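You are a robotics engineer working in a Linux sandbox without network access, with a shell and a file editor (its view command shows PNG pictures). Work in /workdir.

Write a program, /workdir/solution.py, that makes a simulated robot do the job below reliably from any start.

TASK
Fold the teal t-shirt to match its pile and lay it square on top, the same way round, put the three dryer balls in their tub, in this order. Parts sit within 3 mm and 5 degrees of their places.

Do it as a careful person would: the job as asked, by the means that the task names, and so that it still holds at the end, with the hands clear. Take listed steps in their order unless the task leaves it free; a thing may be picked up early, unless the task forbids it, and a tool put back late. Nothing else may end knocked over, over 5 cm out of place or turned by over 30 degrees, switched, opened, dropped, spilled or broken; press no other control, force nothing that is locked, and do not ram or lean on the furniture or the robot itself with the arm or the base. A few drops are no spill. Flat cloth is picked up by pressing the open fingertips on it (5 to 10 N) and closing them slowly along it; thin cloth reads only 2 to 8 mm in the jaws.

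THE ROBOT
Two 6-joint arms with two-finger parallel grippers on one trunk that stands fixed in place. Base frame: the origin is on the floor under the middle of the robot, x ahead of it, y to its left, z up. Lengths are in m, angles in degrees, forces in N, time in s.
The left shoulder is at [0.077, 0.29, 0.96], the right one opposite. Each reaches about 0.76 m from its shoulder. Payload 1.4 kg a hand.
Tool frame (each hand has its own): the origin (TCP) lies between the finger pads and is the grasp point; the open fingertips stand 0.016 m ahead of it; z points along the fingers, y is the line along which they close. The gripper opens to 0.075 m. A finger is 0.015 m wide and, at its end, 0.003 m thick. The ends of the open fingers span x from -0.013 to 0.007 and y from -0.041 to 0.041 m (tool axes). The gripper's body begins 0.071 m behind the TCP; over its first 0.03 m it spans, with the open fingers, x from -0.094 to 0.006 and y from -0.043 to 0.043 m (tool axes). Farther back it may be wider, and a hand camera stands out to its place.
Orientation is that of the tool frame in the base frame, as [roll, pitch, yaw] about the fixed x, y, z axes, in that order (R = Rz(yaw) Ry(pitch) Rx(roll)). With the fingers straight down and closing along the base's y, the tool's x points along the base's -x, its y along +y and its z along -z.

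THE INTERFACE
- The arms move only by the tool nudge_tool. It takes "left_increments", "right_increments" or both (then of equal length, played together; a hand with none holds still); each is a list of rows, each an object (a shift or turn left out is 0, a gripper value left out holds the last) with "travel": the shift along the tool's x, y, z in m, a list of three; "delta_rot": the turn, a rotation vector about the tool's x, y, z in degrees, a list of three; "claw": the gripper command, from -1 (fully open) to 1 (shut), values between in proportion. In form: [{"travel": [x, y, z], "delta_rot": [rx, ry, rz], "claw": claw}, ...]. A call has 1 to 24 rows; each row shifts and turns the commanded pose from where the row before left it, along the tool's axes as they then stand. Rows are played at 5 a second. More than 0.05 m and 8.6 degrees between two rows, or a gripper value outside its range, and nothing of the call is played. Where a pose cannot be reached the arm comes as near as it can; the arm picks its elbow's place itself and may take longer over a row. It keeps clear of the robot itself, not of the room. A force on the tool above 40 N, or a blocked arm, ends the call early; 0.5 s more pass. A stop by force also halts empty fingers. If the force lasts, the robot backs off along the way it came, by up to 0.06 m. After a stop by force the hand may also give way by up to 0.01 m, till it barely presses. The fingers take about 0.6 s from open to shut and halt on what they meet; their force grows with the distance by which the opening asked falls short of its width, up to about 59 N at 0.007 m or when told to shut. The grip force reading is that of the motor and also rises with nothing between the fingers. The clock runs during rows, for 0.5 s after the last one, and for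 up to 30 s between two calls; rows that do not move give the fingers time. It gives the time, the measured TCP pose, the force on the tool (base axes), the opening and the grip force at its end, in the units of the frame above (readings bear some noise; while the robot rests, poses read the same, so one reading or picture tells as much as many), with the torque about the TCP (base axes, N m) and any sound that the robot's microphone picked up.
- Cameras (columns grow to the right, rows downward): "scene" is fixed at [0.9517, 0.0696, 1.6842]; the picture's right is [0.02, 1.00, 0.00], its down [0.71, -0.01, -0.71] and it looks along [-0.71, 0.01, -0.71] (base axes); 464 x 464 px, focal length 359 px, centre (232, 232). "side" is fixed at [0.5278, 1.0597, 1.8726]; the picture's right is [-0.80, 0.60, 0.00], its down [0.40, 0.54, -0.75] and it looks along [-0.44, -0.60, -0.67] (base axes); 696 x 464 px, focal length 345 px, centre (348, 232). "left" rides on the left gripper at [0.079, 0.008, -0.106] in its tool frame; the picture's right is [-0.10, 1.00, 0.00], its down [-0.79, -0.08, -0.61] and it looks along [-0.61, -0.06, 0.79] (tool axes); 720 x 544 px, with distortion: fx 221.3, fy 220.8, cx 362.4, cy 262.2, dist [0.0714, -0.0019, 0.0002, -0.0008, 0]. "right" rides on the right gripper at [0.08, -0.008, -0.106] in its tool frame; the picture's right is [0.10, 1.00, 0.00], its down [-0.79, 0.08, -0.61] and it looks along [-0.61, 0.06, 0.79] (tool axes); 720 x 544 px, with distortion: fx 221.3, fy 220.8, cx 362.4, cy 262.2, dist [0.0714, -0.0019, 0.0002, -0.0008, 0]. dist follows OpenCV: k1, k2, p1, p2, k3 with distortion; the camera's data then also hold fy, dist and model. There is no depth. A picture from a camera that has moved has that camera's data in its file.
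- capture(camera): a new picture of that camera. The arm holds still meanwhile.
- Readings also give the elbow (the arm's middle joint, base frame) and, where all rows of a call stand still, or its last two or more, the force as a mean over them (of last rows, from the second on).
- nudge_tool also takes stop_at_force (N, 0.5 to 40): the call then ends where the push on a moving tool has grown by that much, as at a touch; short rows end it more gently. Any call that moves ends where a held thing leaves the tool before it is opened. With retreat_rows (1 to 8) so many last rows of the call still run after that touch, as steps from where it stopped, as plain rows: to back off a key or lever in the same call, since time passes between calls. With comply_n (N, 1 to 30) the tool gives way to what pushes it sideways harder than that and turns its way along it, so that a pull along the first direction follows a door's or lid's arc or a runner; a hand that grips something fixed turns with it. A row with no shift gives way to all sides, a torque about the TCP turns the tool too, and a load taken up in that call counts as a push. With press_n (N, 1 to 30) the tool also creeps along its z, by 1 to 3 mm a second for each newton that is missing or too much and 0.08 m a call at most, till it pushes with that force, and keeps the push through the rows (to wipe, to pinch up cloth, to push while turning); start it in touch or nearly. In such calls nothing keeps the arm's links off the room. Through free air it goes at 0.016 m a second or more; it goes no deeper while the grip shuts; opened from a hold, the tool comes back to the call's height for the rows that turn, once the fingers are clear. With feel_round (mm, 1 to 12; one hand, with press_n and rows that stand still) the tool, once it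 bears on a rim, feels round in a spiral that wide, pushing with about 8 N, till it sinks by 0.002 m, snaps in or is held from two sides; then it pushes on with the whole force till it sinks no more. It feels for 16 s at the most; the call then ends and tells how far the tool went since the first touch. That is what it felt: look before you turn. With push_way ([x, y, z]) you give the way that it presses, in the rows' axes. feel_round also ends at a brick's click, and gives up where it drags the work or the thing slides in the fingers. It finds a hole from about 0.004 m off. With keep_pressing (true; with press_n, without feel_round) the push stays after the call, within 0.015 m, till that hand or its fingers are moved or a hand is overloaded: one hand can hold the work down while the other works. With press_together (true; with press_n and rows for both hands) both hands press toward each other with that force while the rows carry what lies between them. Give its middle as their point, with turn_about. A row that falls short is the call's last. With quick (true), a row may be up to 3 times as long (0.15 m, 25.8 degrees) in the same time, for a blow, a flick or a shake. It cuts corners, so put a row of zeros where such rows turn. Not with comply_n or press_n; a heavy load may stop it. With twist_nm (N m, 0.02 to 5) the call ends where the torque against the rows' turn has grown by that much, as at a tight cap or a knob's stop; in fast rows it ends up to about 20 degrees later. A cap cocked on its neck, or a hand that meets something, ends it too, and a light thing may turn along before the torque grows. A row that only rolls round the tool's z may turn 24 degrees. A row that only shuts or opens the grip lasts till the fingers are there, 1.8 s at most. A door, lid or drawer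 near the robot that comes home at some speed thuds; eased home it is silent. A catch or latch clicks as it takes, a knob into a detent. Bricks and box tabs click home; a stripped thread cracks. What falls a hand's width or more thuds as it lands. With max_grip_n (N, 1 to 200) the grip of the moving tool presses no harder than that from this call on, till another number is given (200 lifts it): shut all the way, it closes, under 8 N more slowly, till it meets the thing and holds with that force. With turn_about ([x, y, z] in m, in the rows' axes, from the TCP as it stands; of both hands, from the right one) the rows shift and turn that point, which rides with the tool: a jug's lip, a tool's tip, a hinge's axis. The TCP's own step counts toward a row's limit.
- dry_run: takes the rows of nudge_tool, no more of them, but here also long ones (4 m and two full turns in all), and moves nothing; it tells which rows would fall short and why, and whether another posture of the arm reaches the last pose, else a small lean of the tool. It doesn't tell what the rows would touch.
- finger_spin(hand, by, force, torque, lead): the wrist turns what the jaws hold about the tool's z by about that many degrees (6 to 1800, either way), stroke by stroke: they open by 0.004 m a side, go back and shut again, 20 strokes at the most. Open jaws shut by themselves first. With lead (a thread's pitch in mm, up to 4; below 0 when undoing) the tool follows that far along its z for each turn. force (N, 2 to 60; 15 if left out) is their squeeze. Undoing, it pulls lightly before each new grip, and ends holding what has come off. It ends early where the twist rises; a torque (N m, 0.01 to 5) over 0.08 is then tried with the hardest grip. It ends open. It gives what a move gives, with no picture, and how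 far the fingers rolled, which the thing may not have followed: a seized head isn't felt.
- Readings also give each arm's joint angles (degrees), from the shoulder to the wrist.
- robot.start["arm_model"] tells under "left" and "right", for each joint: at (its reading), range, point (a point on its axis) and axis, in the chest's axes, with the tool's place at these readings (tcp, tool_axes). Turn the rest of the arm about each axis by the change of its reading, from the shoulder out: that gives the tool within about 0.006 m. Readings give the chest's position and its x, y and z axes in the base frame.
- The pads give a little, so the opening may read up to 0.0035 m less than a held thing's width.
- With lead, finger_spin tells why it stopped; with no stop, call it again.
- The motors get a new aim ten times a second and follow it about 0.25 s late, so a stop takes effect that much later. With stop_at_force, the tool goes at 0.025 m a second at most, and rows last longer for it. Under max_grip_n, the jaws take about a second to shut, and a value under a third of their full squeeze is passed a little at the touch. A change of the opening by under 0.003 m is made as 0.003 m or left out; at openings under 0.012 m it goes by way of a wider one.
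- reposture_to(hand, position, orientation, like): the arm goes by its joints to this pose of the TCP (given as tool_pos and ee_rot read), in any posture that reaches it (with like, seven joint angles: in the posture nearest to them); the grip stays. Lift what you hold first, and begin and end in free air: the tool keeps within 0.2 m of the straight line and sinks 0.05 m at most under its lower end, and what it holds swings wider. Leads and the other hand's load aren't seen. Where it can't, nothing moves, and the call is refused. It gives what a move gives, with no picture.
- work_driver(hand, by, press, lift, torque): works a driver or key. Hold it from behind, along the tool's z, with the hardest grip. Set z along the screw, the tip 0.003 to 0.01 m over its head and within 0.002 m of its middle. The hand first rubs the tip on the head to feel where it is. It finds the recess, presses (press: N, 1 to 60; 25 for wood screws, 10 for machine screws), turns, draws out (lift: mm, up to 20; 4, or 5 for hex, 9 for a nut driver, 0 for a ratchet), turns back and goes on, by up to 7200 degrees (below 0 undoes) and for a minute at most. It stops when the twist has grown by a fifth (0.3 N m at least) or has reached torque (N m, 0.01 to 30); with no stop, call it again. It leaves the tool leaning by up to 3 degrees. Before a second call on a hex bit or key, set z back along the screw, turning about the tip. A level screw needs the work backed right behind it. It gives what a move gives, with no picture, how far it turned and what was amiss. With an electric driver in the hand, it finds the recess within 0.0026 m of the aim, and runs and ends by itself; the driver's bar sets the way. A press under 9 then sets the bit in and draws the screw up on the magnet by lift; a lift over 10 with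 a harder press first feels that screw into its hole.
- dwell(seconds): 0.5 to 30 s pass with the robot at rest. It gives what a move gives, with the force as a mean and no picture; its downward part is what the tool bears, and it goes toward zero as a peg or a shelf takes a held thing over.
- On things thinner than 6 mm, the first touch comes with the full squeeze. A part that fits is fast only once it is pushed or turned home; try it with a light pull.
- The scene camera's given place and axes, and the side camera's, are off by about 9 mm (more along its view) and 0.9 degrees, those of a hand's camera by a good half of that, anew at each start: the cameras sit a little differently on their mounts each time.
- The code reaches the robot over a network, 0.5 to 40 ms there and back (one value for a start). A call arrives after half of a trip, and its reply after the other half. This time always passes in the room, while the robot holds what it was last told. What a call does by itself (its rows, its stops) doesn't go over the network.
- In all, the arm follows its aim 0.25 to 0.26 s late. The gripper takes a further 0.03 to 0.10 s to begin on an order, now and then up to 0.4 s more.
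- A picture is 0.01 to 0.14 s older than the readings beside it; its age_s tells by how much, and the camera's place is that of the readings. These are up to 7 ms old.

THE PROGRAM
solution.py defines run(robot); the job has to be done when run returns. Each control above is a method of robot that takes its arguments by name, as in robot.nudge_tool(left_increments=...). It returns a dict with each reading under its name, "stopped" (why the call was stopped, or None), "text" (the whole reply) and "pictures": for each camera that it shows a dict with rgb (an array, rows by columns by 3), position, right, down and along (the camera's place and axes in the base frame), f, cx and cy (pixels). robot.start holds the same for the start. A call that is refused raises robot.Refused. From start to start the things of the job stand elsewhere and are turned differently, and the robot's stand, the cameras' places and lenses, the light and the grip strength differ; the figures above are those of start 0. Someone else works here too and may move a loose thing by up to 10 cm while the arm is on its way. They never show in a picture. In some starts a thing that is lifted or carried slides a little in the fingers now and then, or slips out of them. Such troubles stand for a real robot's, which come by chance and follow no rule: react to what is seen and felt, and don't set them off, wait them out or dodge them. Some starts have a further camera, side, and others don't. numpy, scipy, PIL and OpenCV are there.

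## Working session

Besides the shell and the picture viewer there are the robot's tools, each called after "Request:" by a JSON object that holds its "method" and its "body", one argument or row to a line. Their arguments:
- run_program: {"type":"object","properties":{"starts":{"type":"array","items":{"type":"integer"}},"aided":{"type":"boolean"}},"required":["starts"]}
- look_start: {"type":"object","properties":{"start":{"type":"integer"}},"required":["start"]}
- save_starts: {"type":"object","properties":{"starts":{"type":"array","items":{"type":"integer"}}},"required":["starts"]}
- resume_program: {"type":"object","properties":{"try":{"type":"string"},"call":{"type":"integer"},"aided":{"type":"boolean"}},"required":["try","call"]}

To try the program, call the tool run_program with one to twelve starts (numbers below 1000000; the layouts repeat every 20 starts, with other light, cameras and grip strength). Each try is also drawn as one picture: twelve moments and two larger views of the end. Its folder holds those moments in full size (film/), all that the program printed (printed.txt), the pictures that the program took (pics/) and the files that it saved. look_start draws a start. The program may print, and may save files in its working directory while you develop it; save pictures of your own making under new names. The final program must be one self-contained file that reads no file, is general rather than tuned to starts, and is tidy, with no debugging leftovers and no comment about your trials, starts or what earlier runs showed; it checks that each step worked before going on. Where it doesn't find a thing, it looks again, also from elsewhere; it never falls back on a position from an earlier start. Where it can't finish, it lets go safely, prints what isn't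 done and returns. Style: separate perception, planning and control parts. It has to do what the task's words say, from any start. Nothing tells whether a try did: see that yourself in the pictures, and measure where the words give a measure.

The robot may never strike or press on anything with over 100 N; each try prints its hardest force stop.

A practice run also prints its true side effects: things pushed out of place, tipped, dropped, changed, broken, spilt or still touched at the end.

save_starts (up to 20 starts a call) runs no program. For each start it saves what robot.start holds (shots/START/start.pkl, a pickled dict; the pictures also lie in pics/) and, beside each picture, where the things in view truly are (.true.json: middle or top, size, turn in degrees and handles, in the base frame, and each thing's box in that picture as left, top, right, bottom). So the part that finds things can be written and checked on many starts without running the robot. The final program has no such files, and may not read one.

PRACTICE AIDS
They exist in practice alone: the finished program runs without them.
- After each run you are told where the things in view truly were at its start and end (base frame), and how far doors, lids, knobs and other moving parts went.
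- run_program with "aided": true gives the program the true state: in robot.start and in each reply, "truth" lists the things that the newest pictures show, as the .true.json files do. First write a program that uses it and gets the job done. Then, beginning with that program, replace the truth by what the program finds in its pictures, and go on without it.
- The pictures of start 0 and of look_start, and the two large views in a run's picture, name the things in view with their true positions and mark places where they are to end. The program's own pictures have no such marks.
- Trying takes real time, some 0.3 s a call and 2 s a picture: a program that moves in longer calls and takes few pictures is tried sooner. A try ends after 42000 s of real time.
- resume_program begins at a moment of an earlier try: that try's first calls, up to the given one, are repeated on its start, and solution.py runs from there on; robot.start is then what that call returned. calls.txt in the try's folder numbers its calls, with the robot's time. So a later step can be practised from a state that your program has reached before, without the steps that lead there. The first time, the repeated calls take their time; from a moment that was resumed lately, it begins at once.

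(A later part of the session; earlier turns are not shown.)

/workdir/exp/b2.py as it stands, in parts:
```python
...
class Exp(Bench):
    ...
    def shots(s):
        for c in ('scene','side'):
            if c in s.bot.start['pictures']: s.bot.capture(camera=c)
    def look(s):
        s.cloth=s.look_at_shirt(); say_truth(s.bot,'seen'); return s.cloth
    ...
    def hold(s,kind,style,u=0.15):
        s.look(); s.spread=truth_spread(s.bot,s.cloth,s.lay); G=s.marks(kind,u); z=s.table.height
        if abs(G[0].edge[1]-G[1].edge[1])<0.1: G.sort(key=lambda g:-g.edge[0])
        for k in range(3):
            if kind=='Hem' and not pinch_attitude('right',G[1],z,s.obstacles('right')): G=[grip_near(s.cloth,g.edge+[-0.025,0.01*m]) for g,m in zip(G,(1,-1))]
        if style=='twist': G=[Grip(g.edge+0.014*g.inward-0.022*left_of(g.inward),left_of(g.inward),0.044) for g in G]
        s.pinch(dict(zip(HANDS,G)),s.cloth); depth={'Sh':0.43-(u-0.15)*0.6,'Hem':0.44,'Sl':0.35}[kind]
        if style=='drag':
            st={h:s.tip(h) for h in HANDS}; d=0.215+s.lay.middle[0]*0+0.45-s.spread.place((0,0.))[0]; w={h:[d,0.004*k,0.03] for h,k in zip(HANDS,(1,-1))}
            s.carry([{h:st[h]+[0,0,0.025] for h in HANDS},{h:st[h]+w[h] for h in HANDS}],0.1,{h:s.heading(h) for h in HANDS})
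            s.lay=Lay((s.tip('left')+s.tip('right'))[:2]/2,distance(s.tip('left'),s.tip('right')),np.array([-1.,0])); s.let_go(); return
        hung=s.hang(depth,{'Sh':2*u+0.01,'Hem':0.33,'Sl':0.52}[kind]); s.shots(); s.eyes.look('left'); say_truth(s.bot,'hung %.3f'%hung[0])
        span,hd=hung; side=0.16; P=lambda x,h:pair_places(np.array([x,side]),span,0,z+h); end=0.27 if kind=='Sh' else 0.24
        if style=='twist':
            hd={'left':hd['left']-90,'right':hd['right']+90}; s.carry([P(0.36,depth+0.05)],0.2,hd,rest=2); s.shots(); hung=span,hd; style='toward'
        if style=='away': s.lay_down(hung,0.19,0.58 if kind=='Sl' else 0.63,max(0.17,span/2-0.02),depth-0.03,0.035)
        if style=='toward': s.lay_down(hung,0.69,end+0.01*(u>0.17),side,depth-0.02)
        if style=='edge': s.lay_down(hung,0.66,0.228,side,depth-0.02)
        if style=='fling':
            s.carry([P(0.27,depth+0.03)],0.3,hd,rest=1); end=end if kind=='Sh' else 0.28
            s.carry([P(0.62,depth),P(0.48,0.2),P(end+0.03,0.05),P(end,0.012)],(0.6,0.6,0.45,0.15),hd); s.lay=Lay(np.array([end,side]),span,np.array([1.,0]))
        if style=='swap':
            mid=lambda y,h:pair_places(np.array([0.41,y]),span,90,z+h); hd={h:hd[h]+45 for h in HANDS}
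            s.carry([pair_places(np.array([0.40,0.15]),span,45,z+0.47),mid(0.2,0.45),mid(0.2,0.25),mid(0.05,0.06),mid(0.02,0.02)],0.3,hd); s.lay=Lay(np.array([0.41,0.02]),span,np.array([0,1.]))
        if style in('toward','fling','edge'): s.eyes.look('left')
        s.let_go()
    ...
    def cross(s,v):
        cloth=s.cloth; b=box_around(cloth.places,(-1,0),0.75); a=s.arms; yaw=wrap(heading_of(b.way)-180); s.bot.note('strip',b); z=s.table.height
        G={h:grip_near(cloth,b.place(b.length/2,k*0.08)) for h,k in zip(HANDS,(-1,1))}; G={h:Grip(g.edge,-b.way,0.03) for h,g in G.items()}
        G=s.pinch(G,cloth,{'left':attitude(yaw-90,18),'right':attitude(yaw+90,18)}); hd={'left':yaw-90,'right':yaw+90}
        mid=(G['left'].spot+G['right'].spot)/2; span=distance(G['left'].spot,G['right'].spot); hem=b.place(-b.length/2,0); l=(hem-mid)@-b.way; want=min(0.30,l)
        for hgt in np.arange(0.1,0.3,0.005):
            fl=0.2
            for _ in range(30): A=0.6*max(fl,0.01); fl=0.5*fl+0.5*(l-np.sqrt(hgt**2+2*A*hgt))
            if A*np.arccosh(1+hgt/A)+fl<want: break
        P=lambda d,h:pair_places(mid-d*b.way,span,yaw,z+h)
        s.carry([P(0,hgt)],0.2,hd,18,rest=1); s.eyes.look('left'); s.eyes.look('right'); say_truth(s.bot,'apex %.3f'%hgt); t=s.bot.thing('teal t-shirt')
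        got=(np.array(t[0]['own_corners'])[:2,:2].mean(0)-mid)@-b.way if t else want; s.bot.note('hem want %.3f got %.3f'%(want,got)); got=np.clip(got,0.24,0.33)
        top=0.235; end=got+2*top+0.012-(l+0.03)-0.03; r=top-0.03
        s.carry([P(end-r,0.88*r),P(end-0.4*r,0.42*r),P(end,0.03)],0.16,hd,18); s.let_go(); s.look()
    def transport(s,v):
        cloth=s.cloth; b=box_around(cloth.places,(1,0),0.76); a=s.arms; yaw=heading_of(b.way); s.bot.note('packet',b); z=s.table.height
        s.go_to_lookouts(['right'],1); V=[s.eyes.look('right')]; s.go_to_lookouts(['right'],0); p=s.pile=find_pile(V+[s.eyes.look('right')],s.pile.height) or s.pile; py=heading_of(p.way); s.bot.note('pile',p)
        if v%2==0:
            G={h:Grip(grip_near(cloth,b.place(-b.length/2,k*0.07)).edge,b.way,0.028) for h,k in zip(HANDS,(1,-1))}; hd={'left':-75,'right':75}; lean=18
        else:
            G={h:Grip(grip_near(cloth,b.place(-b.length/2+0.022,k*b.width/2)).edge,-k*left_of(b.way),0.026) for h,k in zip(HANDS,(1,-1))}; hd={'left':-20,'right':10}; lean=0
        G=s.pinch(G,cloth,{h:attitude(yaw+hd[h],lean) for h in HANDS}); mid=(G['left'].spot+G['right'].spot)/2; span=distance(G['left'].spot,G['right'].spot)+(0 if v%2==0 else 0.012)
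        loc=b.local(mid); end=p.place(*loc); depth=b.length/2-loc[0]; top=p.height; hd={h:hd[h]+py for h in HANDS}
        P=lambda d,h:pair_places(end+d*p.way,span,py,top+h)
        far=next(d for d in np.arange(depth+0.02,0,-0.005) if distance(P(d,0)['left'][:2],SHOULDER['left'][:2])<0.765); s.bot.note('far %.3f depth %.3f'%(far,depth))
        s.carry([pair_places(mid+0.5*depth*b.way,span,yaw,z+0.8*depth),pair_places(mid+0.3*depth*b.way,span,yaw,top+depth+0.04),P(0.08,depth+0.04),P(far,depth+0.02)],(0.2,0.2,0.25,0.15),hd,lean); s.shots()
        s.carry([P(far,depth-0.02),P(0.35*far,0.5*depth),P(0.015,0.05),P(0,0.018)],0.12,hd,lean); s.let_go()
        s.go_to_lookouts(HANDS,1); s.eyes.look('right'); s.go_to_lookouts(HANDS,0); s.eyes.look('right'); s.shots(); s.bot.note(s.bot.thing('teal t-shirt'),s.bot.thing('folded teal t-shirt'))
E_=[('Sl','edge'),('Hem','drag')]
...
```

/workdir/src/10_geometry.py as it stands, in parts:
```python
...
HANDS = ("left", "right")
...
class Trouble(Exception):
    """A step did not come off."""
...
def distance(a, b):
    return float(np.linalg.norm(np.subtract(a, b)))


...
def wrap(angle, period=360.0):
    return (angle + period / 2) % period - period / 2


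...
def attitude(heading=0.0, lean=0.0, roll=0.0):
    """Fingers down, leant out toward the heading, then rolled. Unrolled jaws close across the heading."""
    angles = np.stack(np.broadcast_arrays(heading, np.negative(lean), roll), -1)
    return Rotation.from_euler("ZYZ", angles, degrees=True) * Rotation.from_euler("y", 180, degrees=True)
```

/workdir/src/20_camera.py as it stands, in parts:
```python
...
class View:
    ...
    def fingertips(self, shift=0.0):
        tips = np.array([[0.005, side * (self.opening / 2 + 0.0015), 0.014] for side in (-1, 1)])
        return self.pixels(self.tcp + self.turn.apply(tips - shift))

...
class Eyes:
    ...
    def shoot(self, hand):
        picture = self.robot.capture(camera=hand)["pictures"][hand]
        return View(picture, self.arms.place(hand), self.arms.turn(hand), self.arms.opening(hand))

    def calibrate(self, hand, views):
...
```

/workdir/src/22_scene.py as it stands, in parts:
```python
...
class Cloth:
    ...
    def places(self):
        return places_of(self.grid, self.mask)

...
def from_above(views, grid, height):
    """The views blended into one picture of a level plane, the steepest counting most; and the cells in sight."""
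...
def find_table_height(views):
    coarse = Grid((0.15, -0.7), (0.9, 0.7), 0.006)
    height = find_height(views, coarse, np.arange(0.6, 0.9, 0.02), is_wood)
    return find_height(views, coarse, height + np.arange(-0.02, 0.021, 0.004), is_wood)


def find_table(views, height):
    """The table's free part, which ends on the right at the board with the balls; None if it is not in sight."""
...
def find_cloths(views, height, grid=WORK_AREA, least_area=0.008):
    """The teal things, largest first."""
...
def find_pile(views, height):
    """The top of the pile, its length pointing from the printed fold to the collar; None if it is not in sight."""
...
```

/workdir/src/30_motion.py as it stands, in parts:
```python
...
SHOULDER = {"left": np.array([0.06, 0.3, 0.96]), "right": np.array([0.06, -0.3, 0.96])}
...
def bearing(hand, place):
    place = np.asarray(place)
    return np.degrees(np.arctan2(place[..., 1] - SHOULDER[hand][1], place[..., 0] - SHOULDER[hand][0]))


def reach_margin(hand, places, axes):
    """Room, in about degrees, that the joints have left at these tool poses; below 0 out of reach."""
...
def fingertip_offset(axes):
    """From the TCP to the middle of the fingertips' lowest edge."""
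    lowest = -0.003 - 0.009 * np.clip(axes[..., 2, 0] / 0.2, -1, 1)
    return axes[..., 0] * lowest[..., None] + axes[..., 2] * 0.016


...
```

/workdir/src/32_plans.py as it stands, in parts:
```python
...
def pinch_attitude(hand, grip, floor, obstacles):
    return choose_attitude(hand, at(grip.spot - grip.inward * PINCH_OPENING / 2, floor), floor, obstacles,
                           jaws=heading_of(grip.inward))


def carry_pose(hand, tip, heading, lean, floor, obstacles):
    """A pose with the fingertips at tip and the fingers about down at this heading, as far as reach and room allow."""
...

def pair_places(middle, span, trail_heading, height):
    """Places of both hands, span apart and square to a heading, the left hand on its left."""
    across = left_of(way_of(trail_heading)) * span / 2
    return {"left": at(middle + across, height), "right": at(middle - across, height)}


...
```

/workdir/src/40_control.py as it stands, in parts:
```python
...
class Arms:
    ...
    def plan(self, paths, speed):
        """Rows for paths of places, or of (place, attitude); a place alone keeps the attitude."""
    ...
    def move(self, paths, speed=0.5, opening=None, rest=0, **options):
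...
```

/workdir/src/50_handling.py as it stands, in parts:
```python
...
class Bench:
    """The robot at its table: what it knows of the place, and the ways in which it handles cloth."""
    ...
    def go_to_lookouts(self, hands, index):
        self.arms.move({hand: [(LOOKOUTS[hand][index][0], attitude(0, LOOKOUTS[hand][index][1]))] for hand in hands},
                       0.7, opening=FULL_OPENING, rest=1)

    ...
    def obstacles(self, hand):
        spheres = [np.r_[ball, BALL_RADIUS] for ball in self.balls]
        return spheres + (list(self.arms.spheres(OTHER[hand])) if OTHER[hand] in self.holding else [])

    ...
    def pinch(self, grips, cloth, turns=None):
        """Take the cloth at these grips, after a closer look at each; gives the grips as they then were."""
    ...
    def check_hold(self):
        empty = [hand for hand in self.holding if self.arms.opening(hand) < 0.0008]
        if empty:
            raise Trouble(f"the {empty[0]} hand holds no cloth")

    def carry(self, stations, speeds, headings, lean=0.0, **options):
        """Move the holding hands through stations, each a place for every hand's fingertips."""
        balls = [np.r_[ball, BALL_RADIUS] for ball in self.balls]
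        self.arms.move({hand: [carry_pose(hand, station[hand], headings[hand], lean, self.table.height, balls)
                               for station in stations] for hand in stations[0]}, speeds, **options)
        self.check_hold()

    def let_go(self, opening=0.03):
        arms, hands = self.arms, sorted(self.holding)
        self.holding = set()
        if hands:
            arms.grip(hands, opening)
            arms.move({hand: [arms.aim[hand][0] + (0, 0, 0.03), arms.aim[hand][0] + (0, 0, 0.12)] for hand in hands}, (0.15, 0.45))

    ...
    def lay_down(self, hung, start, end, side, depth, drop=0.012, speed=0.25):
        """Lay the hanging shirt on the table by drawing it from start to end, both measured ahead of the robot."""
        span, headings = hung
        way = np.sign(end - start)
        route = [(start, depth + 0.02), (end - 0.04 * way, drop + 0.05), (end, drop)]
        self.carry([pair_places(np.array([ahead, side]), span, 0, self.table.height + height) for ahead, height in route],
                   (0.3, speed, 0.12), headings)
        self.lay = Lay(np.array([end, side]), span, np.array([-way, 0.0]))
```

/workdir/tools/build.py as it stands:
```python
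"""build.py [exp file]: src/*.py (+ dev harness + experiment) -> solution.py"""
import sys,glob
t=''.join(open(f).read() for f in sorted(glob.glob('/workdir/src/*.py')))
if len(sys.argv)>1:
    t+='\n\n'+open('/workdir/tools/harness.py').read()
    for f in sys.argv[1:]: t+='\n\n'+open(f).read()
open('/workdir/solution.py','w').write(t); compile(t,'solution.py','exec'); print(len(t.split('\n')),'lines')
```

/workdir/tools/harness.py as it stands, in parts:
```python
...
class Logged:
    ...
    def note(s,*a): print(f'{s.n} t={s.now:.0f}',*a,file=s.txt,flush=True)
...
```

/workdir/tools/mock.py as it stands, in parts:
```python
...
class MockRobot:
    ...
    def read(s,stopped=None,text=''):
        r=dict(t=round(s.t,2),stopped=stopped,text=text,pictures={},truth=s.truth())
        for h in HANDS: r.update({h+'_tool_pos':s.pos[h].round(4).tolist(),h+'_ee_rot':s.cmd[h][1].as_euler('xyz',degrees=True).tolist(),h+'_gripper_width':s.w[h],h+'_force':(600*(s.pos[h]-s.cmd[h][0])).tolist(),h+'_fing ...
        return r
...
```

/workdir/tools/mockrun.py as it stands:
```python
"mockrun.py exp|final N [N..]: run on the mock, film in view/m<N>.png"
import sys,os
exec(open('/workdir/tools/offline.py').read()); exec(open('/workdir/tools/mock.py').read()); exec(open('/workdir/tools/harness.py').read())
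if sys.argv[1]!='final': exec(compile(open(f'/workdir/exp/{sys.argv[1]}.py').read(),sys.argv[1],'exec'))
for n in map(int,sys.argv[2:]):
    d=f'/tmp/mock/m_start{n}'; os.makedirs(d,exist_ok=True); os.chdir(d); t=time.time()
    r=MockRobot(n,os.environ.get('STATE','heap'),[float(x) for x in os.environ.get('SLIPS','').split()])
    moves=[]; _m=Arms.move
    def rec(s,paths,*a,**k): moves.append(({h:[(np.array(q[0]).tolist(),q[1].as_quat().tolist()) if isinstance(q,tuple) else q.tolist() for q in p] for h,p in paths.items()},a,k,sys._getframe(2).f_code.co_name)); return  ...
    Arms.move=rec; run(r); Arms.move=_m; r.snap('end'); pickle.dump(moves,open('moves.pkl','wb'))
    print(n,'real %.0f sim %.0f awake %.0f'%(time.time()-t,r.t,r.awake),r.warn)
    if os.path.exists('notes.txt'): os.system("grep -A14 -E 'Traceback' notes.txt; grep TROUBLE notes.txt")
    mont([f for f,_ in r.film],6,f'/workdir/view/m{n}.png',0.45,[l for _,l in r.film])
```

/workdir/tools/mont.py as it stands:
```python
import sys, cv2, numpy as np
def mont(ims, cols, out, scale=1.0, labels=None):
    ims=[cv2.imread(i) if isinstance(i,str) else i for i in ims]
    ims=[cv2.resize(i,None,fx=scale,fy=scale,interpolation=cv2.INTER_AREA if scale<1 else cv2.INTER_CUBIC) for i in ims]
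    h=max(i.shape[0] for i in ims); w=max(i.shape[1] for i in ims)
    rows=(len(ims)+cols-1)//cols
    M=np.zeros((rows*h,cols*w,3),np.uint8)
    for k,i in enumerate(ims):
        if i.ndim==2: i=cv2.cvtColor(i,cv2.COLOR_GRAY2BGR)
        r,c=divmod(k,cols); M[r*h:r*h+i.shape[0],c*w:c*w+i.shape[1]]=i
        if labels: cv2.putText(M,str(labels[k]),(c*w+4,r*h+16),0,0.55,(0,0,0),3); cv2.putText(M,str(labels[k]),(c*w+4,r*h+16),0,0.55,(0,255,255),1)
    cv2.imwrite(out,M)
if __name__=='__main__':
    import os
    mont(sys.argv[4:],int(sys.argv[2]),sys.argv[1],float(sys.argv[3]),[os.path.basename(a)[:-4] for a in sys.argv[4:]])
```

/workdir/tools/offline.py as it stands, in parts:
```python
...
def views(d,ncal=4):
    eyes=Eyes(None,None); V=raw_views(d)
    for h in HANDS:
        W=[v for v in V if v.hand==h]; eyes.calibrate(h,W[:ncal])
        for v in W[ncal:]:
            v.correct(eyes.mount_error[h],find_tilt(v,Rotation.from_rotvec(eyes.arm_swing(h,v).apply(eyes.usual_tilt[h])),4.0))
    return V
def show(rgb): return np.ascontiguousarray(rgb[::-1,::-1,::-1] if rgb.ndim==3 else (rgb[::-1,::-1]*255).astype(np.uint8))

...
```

View /workdir/start0/pics/000_scene.png

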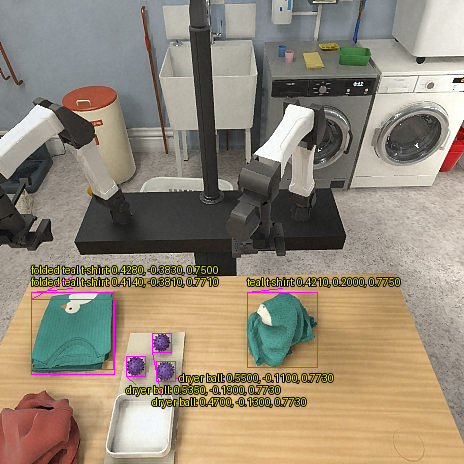

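```bash
cd /workdir; ls runs/006_start0 runs/007_start11 runs/007_start11/*/ | head -70; cat exp/p1.py
```

```text
runs/006_start0:
calls.txt
film
film.png
log.pkl
notes.txt
pics
printed.txt
solution.py

runs/007_start11:
calls.txt
film
film.png
log.pkl
notes.txt
pics
printed.txt
solution.py

runs/007_start11/film/:
00_0s.png
01_0s.png
02_6s.png
03_6s.png
04_6s.png
05_6s.png
06_12s.png
07_12s.png
08_12s.png
09_12s.png
10_12s.png
11_12s.png

runs/007_start11/pics/:
000_left.json
000_left.png
000_right.json
000_right.png
000_scene.json
000_scene.png
000_side.json
000_side.png
002_left.json
002_left.png
003_right.json
003_right.png
005_left.json
005_left.png
006_right.json
006_right.png
008_left.json
008_left.png
009_right.json
009_right.png
012_left.json
012_left.png
013_right.json
013_right.png
016_right.json
016_right.png
def dry(bot,arms,paths):
    try: rows,poses,_,q=arms.plan(paths,0.7)
    except Trouble as t: return 'IK '+str(t)
    r=bot.dry_run(**{h+'_increments':rows[h][:24] for h in rows}); return r['text'][:260].replace('\n',' | ')
def main(bot):
    arms=Arms(bot); eyes=Eyes(bot,arms)
    V=[((0.31,0.27,0.99),attitude(0,3),(0.31,-0.33,0.99),attitude(0,3)),
       ((0.42,0.22,1.07),attitude(0,22),(0.42,-0.25,1.07),attitude(0,22)),
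       ((0.47,0.40,0.97),attitude(0,10),(0.55,-0.2,0.95),attitude(0,15)),
       ((0.33,0.12,1.06),attitude(0,18),(0.28,-0.4,1.06),attitude(0,18))]
    views={h:[] for h in HANDS}
    for pl,Rl,pr,Rr in V:
        arms.move({'left':[(pl,Rl)],'right':[(pr,Rr)]},rest=1)
        for h in HANDS: views[h].append(eyes.shoot(h))
        bot.note('lag',arms.lag('left').round(3),arms.lag('right').round(3))
    for h in HANDS: eyes.calibrate(h,views[h])
    arms.move({'left':[((0.4,0.3,1.0),attitude(0,10))],'right':[((0.4,-0.3,1.0),attitude(0,10))]})
    if bot.number%4==0:
        for z in (0.77,0.85,1.0,1.2,1.3):
            for y in (-0.1,0.02,0.15,0.3):
                out=[]
                for x in (0.30,0.26,0.22,0.18):
                    for roll in (0,90,-90):
                        R=attitude(roll,0)
                        t=dry(bot,arms,{'right':[((0.36,y,max(z,0.85)),R),((x,y,z),R)]}); out.append('IK' if t[:2]=='IK' else 'body' if 'body' in t else 'short' if 'short by' in t else 'ok')
                bot.note('R',z,y,*out)
        bot.note(dry(bot,arms,{'right':[((0.4,0,0.9),attitude(0,0))]})); bot.note(dry(bot,arms,{'right':[((0.16,0,0.9),attitude(0,0))]}))
    if bot.number%4==1:
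        for hl,hr,ll,lr in ((0,0,0,0),(-90,90,0,0),(-90,90,15,15),(-90,90,30,30),(-45,45,0,0),(-45,45,20,20)):
            for sep in (0.3,0.25,0.2,0.16,0.12):
                bot.note('pair',hl,hr,ll,sep,dry(bot,arms,{'left':[((0.35,0.3,0.9),attitude(hl,ll)),((0.35,0.1+sep/2,0.85),attitude(hl,ll))],'right':[((0.35,-0.1,0.9),attitude(hr,lr)),((0.35,0.1-sep/2,0.85),attitude(hr,lr))]})[:130])
        for p in ((0.28,-0.3,0.81),(0.24,-0.3,0.81),(0.4,-0.3,0.81),(0.48,-0.29,0.81),(0.45,-0.3,1.05),(0.3,-0.3,1.05)):
            for hd in (0,-45,-90,-135): bot.note('pileL',p,hd,dry(bot,arms,{'right':[((0.4,-0.55,1.0),attitude(0,10))]*2,'left':[((0.35,-0.1,0.95),attitude(hd,0)),(p,attitude(hd,0))]})[:130])
    balls=sorted([np.array(t['centre']) for t in bot.thing('dryer ball')],key=lambda b:-b[0]); tub=np.array([0.675,-0.15])
    spots=[tub+[0.028,0],tub+[-0.025,0.029],tub+[-0.025,-0.029]]
    for k,b in enumerate(balls):
        obs=[np.r_[o,0.025] for o in balls[k+1:]]
        R=choose_attitude('right',b,None,0.75,obs)
        arms.move({'right':[(b+[0,0,0.14],R),b+[0,0,0.07]]},opening=0.075,rest=1); eyes.look('right')
        lag=arms.lag('right'); arms.move({'right':[b-lag]},0.1); bot.note('ball',k,(arms.place('right')-b).round(3))
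        arms.grip(['right'],0,max_grip_n=(8,15,25)[bot.number%3]); bot.note('w',arms.opening('right'))
        s=at(spots[k],0.79); R=choose_attitude('right',s,None,0.75,obs); bot.note('R',R and R.apply([0,0,1]).round(2),R and R.apply([0,1,0]).round(2))
        arms.move({'right':[b+[0,0,0.09],(s+[0,0,0.06],R)]},0.2,rest=1); eyes.look('right'); lag=arms.lag('right')
        arms.move({'right':[s-lag]},0.1); bot.note('drop',(arms.place('right')-s).round(3),arms.opening('right'))
        arms.grip(['right'],0.06); arms.move({'right':[s+[0,0,0.07],((0.55,-0.2,0.95),attitude(0,15))]},0.2,opening=0.075,rest=1); eyes.look('right')
    bot.capture(camera='scene')
def run(robot):
    bot=Logged(robot,12)
    try: main(bot)
    except BaseException: bot.note(traceback.format_exc()); print('failed')
    print(time.strftime('%X',time.gmtime(bot.t0)),time.strftime('%X'))
```

```bash
cd /workdir; cat > /tmp/t1.py <<'E'
exec(open('/workdir/tools/offline.py').read()); exec(open('/workdir/tools/mock.py').read())
for n in (4,10):
    r=MockRobot(n); b=Bench(r); views={h:[b.start_views[h]] for h in HANDS}
    for i in (1,0):
        b.go_to_lookouts(HANDS,i)
        for h in HANDS: views[h].append(b.eyes.shoot(h))
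    for h in HANDS: b.eyes.calibrate(h,views[h])
    both=views['left'][1:]+views['right'][1:]; H=find_table_height(both); print(H,find_table(both,H),find_pile(views['right'][1:],H+0.03),r.pile)
    cv2.imwrite(f'/workdir/view/a{n}.png',show(from_above(both,WORK_AREA,H)[0]))
E
OMP_NUM_THREADS=1 python /tmp/t1.py; cat runs/007_start11/notes.txt | head; sed -n 1,60p runs/006_start0/notes.txt | cut -c1-200
```

```text
0.7440000000000001 Table(height=0.7440000000000001, near=np.float64(0.224), left=np.float64(0.5960000000000001), right=-0.03399999999999992) None Box(middle=array([ 0.424, -0.376]), way=array([0.991, 0.133]), length=0.228, width=0.202, height=0.781)
0.7480000000000001 Table(height=0.7480000000000001, near=np.float64(0.222), left=np.float64(0.5920000000000001), right=-0.03399999999999992) None Box(middle=array([ 0.424, -0.383]), way=array([0.996, 0.095]), length=0.228, width=0.202, height=0.781)
3 t=1 lag [ 0.    -0.001 -0.001] [-0.001  0.    -0.   ]
6 t=2 lag [ 0.002 -0.001  0.001] [-0.002 -0.002 -0.   ]
9 t=4 lag [ 0.001  0.    -0.   ] [-0.001 -0.001  0.001]
12 t=6 lag [ 0.    -0.002 -0.002] [ 0.002 -0.003  0.002]
16 t=10 ball 0 [0.002 0.001 0.008]
17 t=12 w 0.0479
17 t=12 R None None
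17 t=12 Traceback (most recent call last):
  File "solution.py", line 514, in run
    try: main(bot)
3 t=1 lag [0.003 0.001 0.   ] [-0.002  0.002  0.002]
6 t=2 lag [-0.001 -0.     0.001] [ 0.002 -0.     0.003]
9 t=4 lag [-0.002 -0.001 -0.002] [-0.002 -0.005 -0.005]
12 t=6 lag [-0.    -0.001 -0.001] [ 0.001 -0.005  0.001]
21 t=7 R 0.77 -0.1 ok ok IK ok ok IK ok body IK ok body IK
29 t=7 R 0.77 0.02 ok ok IK ok ok IK ok body IK ok body IK
37 t=7 R 0.77 0.15 ok ok IK ok ok IK ok body IK ok body IK
45 t=7 R 0.77 0.3 short short IK short short IK short short IK short short IK
53 t=7 R 0.85 -0.1 ok ok IK ok ok IK ok ok IK ok body IK
61 t=7 R 0.85 0.02 ok ok IK ok ok IK ok ok IK ok body IK
69 t=7 R 0.85 0.15 ok ok IK ok ok IK ok ok IK ok body IK
77 t=7 R 0.85 0.3 short short IK short short IK short short IK short short IK
85 t=7 R 1.0 -0.1 ok ok IK ok ok IK ok ok IK ok ok IK
93 t=7 R 1.0 0.02 ok ok IK ok ok IK ok ok IK ok ok IK
101 t=7 R 1.0 0.15 ok ok IK ok ok IK ok ok IK ok short IK
109 t=7 R 1.0 0.3 ok ok IK ok short IK ok short IK short short IK
117 t=7 R 1.2 -0.1 ok ok IK ok ok IK ok ok IK ok ok IK
125 t=7 R 1.2 0.02 ok ok IK ok ok IK ok ok IK ok ok IK
133 t=7 R 1.2 0.15 ok ok IK ok ok IK ok ok IK ok ok IK
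141 t=7 R 1.2 0.3 short short IK short short IK short short IK short short IK
149 t=7 R 1.3 -0.1 ok ok IK ok ok IK ok ok IK ok ok IK
157 t=7 R 1.3 0.02 ok ok IK ok ok IK ok ok IK ok ok IK
165 t=7 R 1.3 0.15 ok ok IK ok ok IK ok ok IK ok ok IK
173 t=7 R 1.3 0.3 short short IK short short IK short short IK short short IK
174 t=7 every row is in reach
175 t=7 every row is in reach
178 t=16 ball 0 [0.004 0.004 0.012]
179 t=19 w 0.0485
179 t=19 R None None
179 t=19 Traceback (most recent call last):
  File "solution.py", line 514, in run
    try: main(bot)
         ~~~~^^^^^
  File "solution.py", line 508, in main
    arms.move({'right':[b+[0,0,0.09],(s+[0,0,0.06],R)]},0.2,rest=1); eyes.look('right'); lag=arms.lag('right')
    ~~~~~~~~~^^^^^^^^^^^^^^^^^^^^^^^^^^^^^^^^^^^^^^^^^^^^^^^^^^^^^^
  File "solution.py", line 409, in move
    rows, poses, wishes, quick = self.plan(paths, speed)
                                 ~~~~~~~~~^^^^^^^^^^^^^^
  File "solution.py", line 398, in plan
    poses, quick = plan_rows({hand: (*self.aim[hand], self.wish[hand]) for hand in paths}, full,
                   ~~~~~~~~~^^^^^^^^^^^^^^^^^^^^^^^^^^^^^^^^^^^^^^^^^^^^^^^^^^^^^^^^^^^^^^^^^^^^
                             np.broadcast_to(speed, legs))
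                             ^^^^^^^^^^^^^^^^^^^^^^^^^^^^^
  File "solution.py", line 315, in plan_rows
    wishes = Slerp(range(len(corners)), Rotation.concatenate([wish] + [w for _, w in path]))(stations)
                                        ~~~~~~~~~~~~~~~~~~~~^^^^^^^^^^^^^^^^^^^^^^^^^^^^^^^
  File "scipy/spatial/transform/_rotation.pyx", line 2454, in scipy.spatial.transform._rotation.Rotation.concatenate
TypeError: input must contain Rotation objects only
```

```bash
cd /workdir; cat >> /tmp/t1.py <<'E'
    cv2.imwrite(f'/workdir/view/a.png',show(from_above(views['right'][1:],WORK_AREA,H+0.03)[0]))
    for c in find_cloths(views['right'][1:],H+0.03):
        print(c.area,c.printed.sum(),c.places.mean(0))
E
OMP_NUM_THREADS=1 python /tmp/t1.py
```

```text
0.7440000000000001 Table(height=0.7440000000000001, near=np.float64(0.224), left=np.float64(0.5960000000000001), right=-0.03399999999999992) None Box(middle=array([ 0.424, -0.376]), way=array([0.991, 0.133]), length=0.228, width=0.202, height=0.781)
0.046779999999999995 620 [ 0.425 -0.361]
0.010856 0 [0.417 0.212]
0.7480000000000001 Table(height=0.7480000000000001, near=np.float64(0.222), left=np.float64(0.5920000000000001), right=-0.03399999999999992) None Box(middle=array([ 0.424, -0.383]), way=array([0.996, 0.095]), length=0.228, width=0.202, height=0.781)
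0.045503999999999996 599 [ 0.423 -0.366]
0.016228 0 [0.414 0.202]
```

View /workdir/view/a.png

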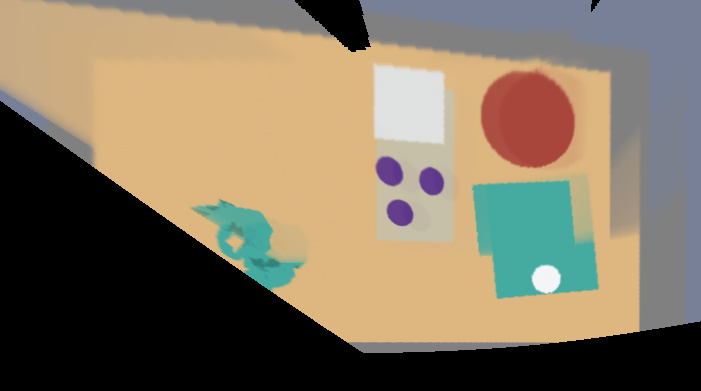

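```bash
cd /workdir; python - <<'E'
import re
p='tools/mockrun.py'; t=open(p).read()
t=t.replace("if sys.argv[1]!='final'","find_tilt=lambda v,g,d:Rotation.identity()\nif sys.argv[1]!='final'"); open(p,'w').write(t)
p='src/32_plans.py'; t=open(p).read()
t=t.replace('''def pair_places(''','''def within_reach(hand, tip):
    """Whether the hand can bring its fingertips to tip, leant out as far as it needs."""
    axes = attitude(bearing(hand, tip), np.arange(0.0, 131.0, 4.0)).as_matrix()
    return bool((reach_margin(hand, tip - fingertip_offset(axes), axes) > 2.5).any())


def pair_places(''')
open(p,'w').write(t)
p='src/50_handling.py'; t=open(p).read()
t=t.replace('''        way = np.sign(end - start)
''','''        way = np.sign(end - start)
        while abs(end - start) > 0.2 and not all(within_reach(hand, place) for hand, place in pair_places(
                np.array([start, side]), span, 0, self.table.height + depth + 0.02).items()):
            start += 0.01 * way
''')
open(p,'w').write(t)
p='exp/b2.py'; t=open(p).read()
t=t.replace("G=s.pinch(G,cloth,{'left':attitude(yaw-90,18),'right':attitude(yaw+90,18)}); hd={'left':yaw-90,'right':yaw+90}",
"hd={h:s.clip(h,G[h].spot,yaw+k) for h,k in zip(HANDS,(-90,90))}; G=s.pinch(G,cloth,{h:attitude(hd[h],20) for h in HANDS})")
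t=t.replace("0.2,hd,18,rest=1)","0.2,hd,20,rest=1)").replace("0.16,hd,18)","0.16,hd,20)")
t=t.replace("end=got+2*top+0.012-(l+0.03)-0.03;","end=min(got+2*top+0.012-(l+0.03)-0.03,0.62-mid[0]);")
t=t.replace("hd={'left':-75,'right':75}; lean=18","hd={'left':-80,'right':80}; lean=24")
t=t.replace("G=s.pinch(G,cloth,{h:attitude(yaw+hd[h],lean) for h in HANDS});","G=s.pinch(G,cloth,{h:attitude(s.clip(h,G[h].spot,yaw+hd[h]),lean) for h in HANDS});")
t=t.replace("    def look(s):","    def clip(s,h,p,hd): o=bearing(h,p); return o+np.clip(wrap(hd-o),-88,88)\n    def look(s):")
t=t.replace("far=next(d for d in np.arange(depth+0.02,0,-0.005) if distance(P(d,0)['left'][:2],SHOULDER['left'][:2])<0.765)","depth=min(depth,0.24); far=next(d for d in np.arange(depth+0.02,-0.1,-0.005) if within_reach('left',P(d+0.01,depth+0.02)['left']) and within_reach('left',P(d+0.01,depth-0.02)['left']))")
t=t.replace("pair_places(mid+0.3*depth*b.way,span,yaw,top+depth+0.04),P(0.08,depth+0.04),P(far,depth+0.02)]","pair_places(mid+0.3*depth*b.way,span,yaw,top+depth+0.07),P(0.06,depth+0.07),P(far,depth+0.02)]")
t=t.replace("        s.pinch(dict(zip(HANDS,G)),s.cloth);","        if not pinch_attitude('right',G[1],z,s.obstacles('right')): G=G[::-1]\n        if distance(G[0].edge,G[1].edge)<0.14: raise Trouble('same point')\n        s.pinch(dict(zip(HANDS,G)),s.cloth);")
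open(p,'w').write(t)
E
(OMP_NUM_THREADS=1 python tools/mockrun.py b2 0 1 2 3 4 5 > /tmp/o1 2>&1 &  OMP_NUM_THREADS=1 python tools/mockrun.py b2 6 7 8 9 10 11 > /tmp/o2 2>&1; wait); cat /tmp/o1 /tmp/o2 | cut -c1-250
```

```text
140 t=158 TROUBLE the left hand cannot reach [ 0.45 -0.37  1.03]
155 t=171 TROUBLE the left hand cannot reach [ 0.48 -0.35  1.02]
64 t=74 TROUBLE same point
72 t=79 TROUBLE same point
90 t=96 TROUBLE the right hand cannot reach [0.69 0.07 1.21]
157 t=189 TROUBLE not collar near
165 t=193 TROUBLE not collar near
59 t=73 TROUBLE the right hand cannot pinch at [0.52 0.49]
67 t=78 TROUBLE the right hand cannot pinch at [0.52 0.49]
84 t=92 TROUBLE the left hand cannot reach [0.19 0.28 1.19]
123 t=141 TROUBLE the left hand cannot reach [0.19 0.34 1.19]
168 t=197 TROUBLE same point
176 t=201 TROUBLE same point
184 t=206 TROUBLE not collar near
192 t=210 TROUBLE not collar near
min 0
0 real 23 sim 177 awake 84 [(95.7, 'right hand meets other arm'), (101.2, 'hands meet')]
min 0
1 real 27 sim 189 awake 101 [(176.9, 'cloth on ball')]
min 0
2 real 24 sim 178 awake 90 [(167.8, 'cloth on ball')]
min 1
3 real 36 sim 234 awake 133 [(222.3, 'cloth on ball')]
min 1
4 real 39 sim 251 awake 140 [(239.5, 'cloth on ball')]
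min 0
5 real 26 sim 184 awake 96 [(172.7, 'cloth on ball')]
90 t=103 TROUBLE the left hand cannot reach [0.19 0.3  1.19]
136 t=166 TROUBLE the left hand cannot reach [0.19 0.34 1.19]
206 t=260 TROUBLE the left hand cannot reach [0.83 0.37 0.79]
221 t=274 TROUBLE the right hand cannot reach [0.62 0.31 0.79]
231 t=281 TROUBLE not collar near
239 t=285 TROUBLE not collar near
77 t=85 TROUBLE the right hand cannot reach [0.69 0.06 1.21]
115 t=139 TROUBLE the right hand cannot pinch at [0.5  0.44]
123 t=143 TROUBLE not collar near
131 t=148 TROUBLE not collar near
78 t=89 TROUBLE the left hand cannot reach [0.19 0.34 1.19]
146 t=185 TROUBLE the left hand cannot reach [0.19 0.34 1.19]
185 t=240 TROUBLE not collar near
193 t=244 TROUBLE not collar near
75 t=84 TROUBLE the left hand cannot reach [0.19 0.32 1.19]
122 t=148 TROUBLE the left hand cannot reach [0.18 0.34 1.19]
min 0
6 real 24 sim 184 awake 97 [(172.4, 'cloth on ball')]
min 1
7 real 48 sim 327 awake 185 [(93.9, 'right hand meets other arm'), (239.4, 'overstretched'), (314.7, 'cloth on ball')]
min 0
8 real 29 sim 190 awake 105 [(178.0, 'cloth on ball')]
min 1
9 real 39 sim 285 awake 171 [(250.4, 'hands meet'), (274.0, 'cloth on ball')]
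min 1
10 real 46 sim 357 awake 206 [(345.2, 'cloth on ball')]
min 0
11 real 23 sim 178 awake 91 [(167.0, 'cloth on ball')]
```

```bash
cd /workdir; python - <<'E'
p='src/32_plans.py'; t=open(p).read()
i=t.index('def within_reach'); j=t.index('def pair_places('); t=t[:i]+t[j:]
open(p,'w').write(t)
p='src/50_handling.py'; t=open(p).read()
i=t.index('    def carry('); j=t.index('    def let_go(')
t=t[:i]+'''    def paths(self, stations, headings, lean):
        balls = [np.r_[ball, BALL_RADIUS] for ball in self.balls]
        return {hand: [carry_pose(hand, station[hand], headings[hand], lean, self.table.height, balls)
                       for station in stations] for hand in stations[0]}

    def carry(self, stations, speeds, headings, lean=0.0, **options):
        """Move the holding hands through stations, each a place for every hand's fingertips."""
        self.arms.move(self.paths(stations, headings, lean), speeds, **options)
        self.check_hold()

    def first_in_reach(self, routes, headings, lean=0.0):
        """The first of these lists of stations that the hands can go through."""
        for stations in routes:
            try:
                self.arms.plan(self.paths(stations, headings, lean), 0.2)
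                return stations
            except Trouble:
                continue
        raise Trouble("the hands cannot reach that far")

'''+t[j:]
i=t.index('        while abs(end - start)'); j=t.index('        self.lay = Lay(')
t=t[:i]+'''        routes = ([pair_places(np.array([ahead, side]), span, 0, self.table.height + height) for ahead, height in
                   ((start + cut * way, depth + 0.02), (end - 0.04 * way, drop + 0.05), (end, drop))]
                  for cut in np.arange(0, 0.15, 0.015))
        self.carry(self.first_in_reach(routes, headings), (0.3, speed, 0.12), headings)
'''+t[j:]
open(p,'w').write(t)
p='exp/b2.py'; t=open(p).read()
i=t.index("        depth=min(depth,0.24); far="); j=t.index("        s.go_to_lookouts(HANDS,1); s.eyes.look('right')")
t=t[:i]+'''        depth=min(depth,0.24)
        s.carry([pair_places(mid+0.5*depth*b.way,span,yaw,z+0.8*depth),pair_places(mid+0.3*depth*b.way,span,yaw,top+depth+0.07)],0.2,hd,lean,rest=1)
        R=s.first_in_reach(([P(0.04,depth+0.08),P(far,depth+0.02),P(far,depth-0.02),P(0.35*far,0.5*depth),P(0.015,0.05),P(0,0.018)] for far in np.arange(depth+0.02,0,-0.01)),hd,lean); s.bot.note('far',R[1],'depth',depth)
        s.carry(R[:2],(0.25,0.15),hd,lean); s.shots(); s.carry(R[2:],0.12,hd,lean); s.let_go()
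'''+t[j:]
open(p,'w').write(t)
E
(OMP_NUM_THREADS=1 python tools/mockrun.py b2 0 1 2 3 4 5 > /tmp/o1 2>&1 &  OMP_NUM_THREADS=1 python tools/mockrun.py b2 6 7 8 9 10 11 > /tmp/o2 2>&1; wait); cat /tmp/o1 /tmp/o2 | cut -c1-250
```

```text
64 t=74 TROUBLE same point
72 t=79 TROUBLE same point
59 t=73 TROUBLE the right hand cannot pinch at [0.52 0.49]
67 t=78 TROUBLE the right hand cannot pinch at [0.52 0.49]
min 0
0 real 24 sim 173 awake 91 [(95.7, 'right hand meets other arm'), (101.2, 'hands meet')]
min 0
1 real 25 sim 189 awake 102 [(177.6, 'cloth on ball')]
min 0
2 real 23 sim 179 awake 91 [(168.5, 'cloth on ball')]
min 0
3 real 27 sim 193 awake 97 [(98.7, 'hands meet'), (181.5, 'cloth on ball')]
min 0
4 real 30 sim 211 awake 108 [(200.1, 'cloth on ball')]
min 0
5 real 26 sim 185 awake 96 [(173.2, 'cloth on ball')]
90 t=103 TROUBLE the hands cannot reach that far
172 t=208 TROUBLE not collar near
180 t=212 TROUBLE not collar near
min 0
6 real 25 sim 184 awake 97 [(173.1, 'cloth on ball')]
min 1
7 real 37 sim 253 awake 142 [(93.9, 'right hand meets other arm'), (241.8, 'cloth on ball')]
min 0
8 real 24 sim 171 awake 89 [(100.1, 'right hand meets other arm'), (100.3, 'hands meet'), (100.3, 'left hand meets other arm')]
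min 0
9 real 23 sim 175 awake 94 [(104.6, 'right hand meets other arm')]
min 0
10 real 30 sim 215 awake 112 [(204.3, 'cloth on ball')]
min 0
11 real 24 sim 179 awake 92 [(167.7, 'cloth on ball')]
```

```bash
cd /workdir; python tools/build.py exp/b2.py
```

```text
1222 lines
```

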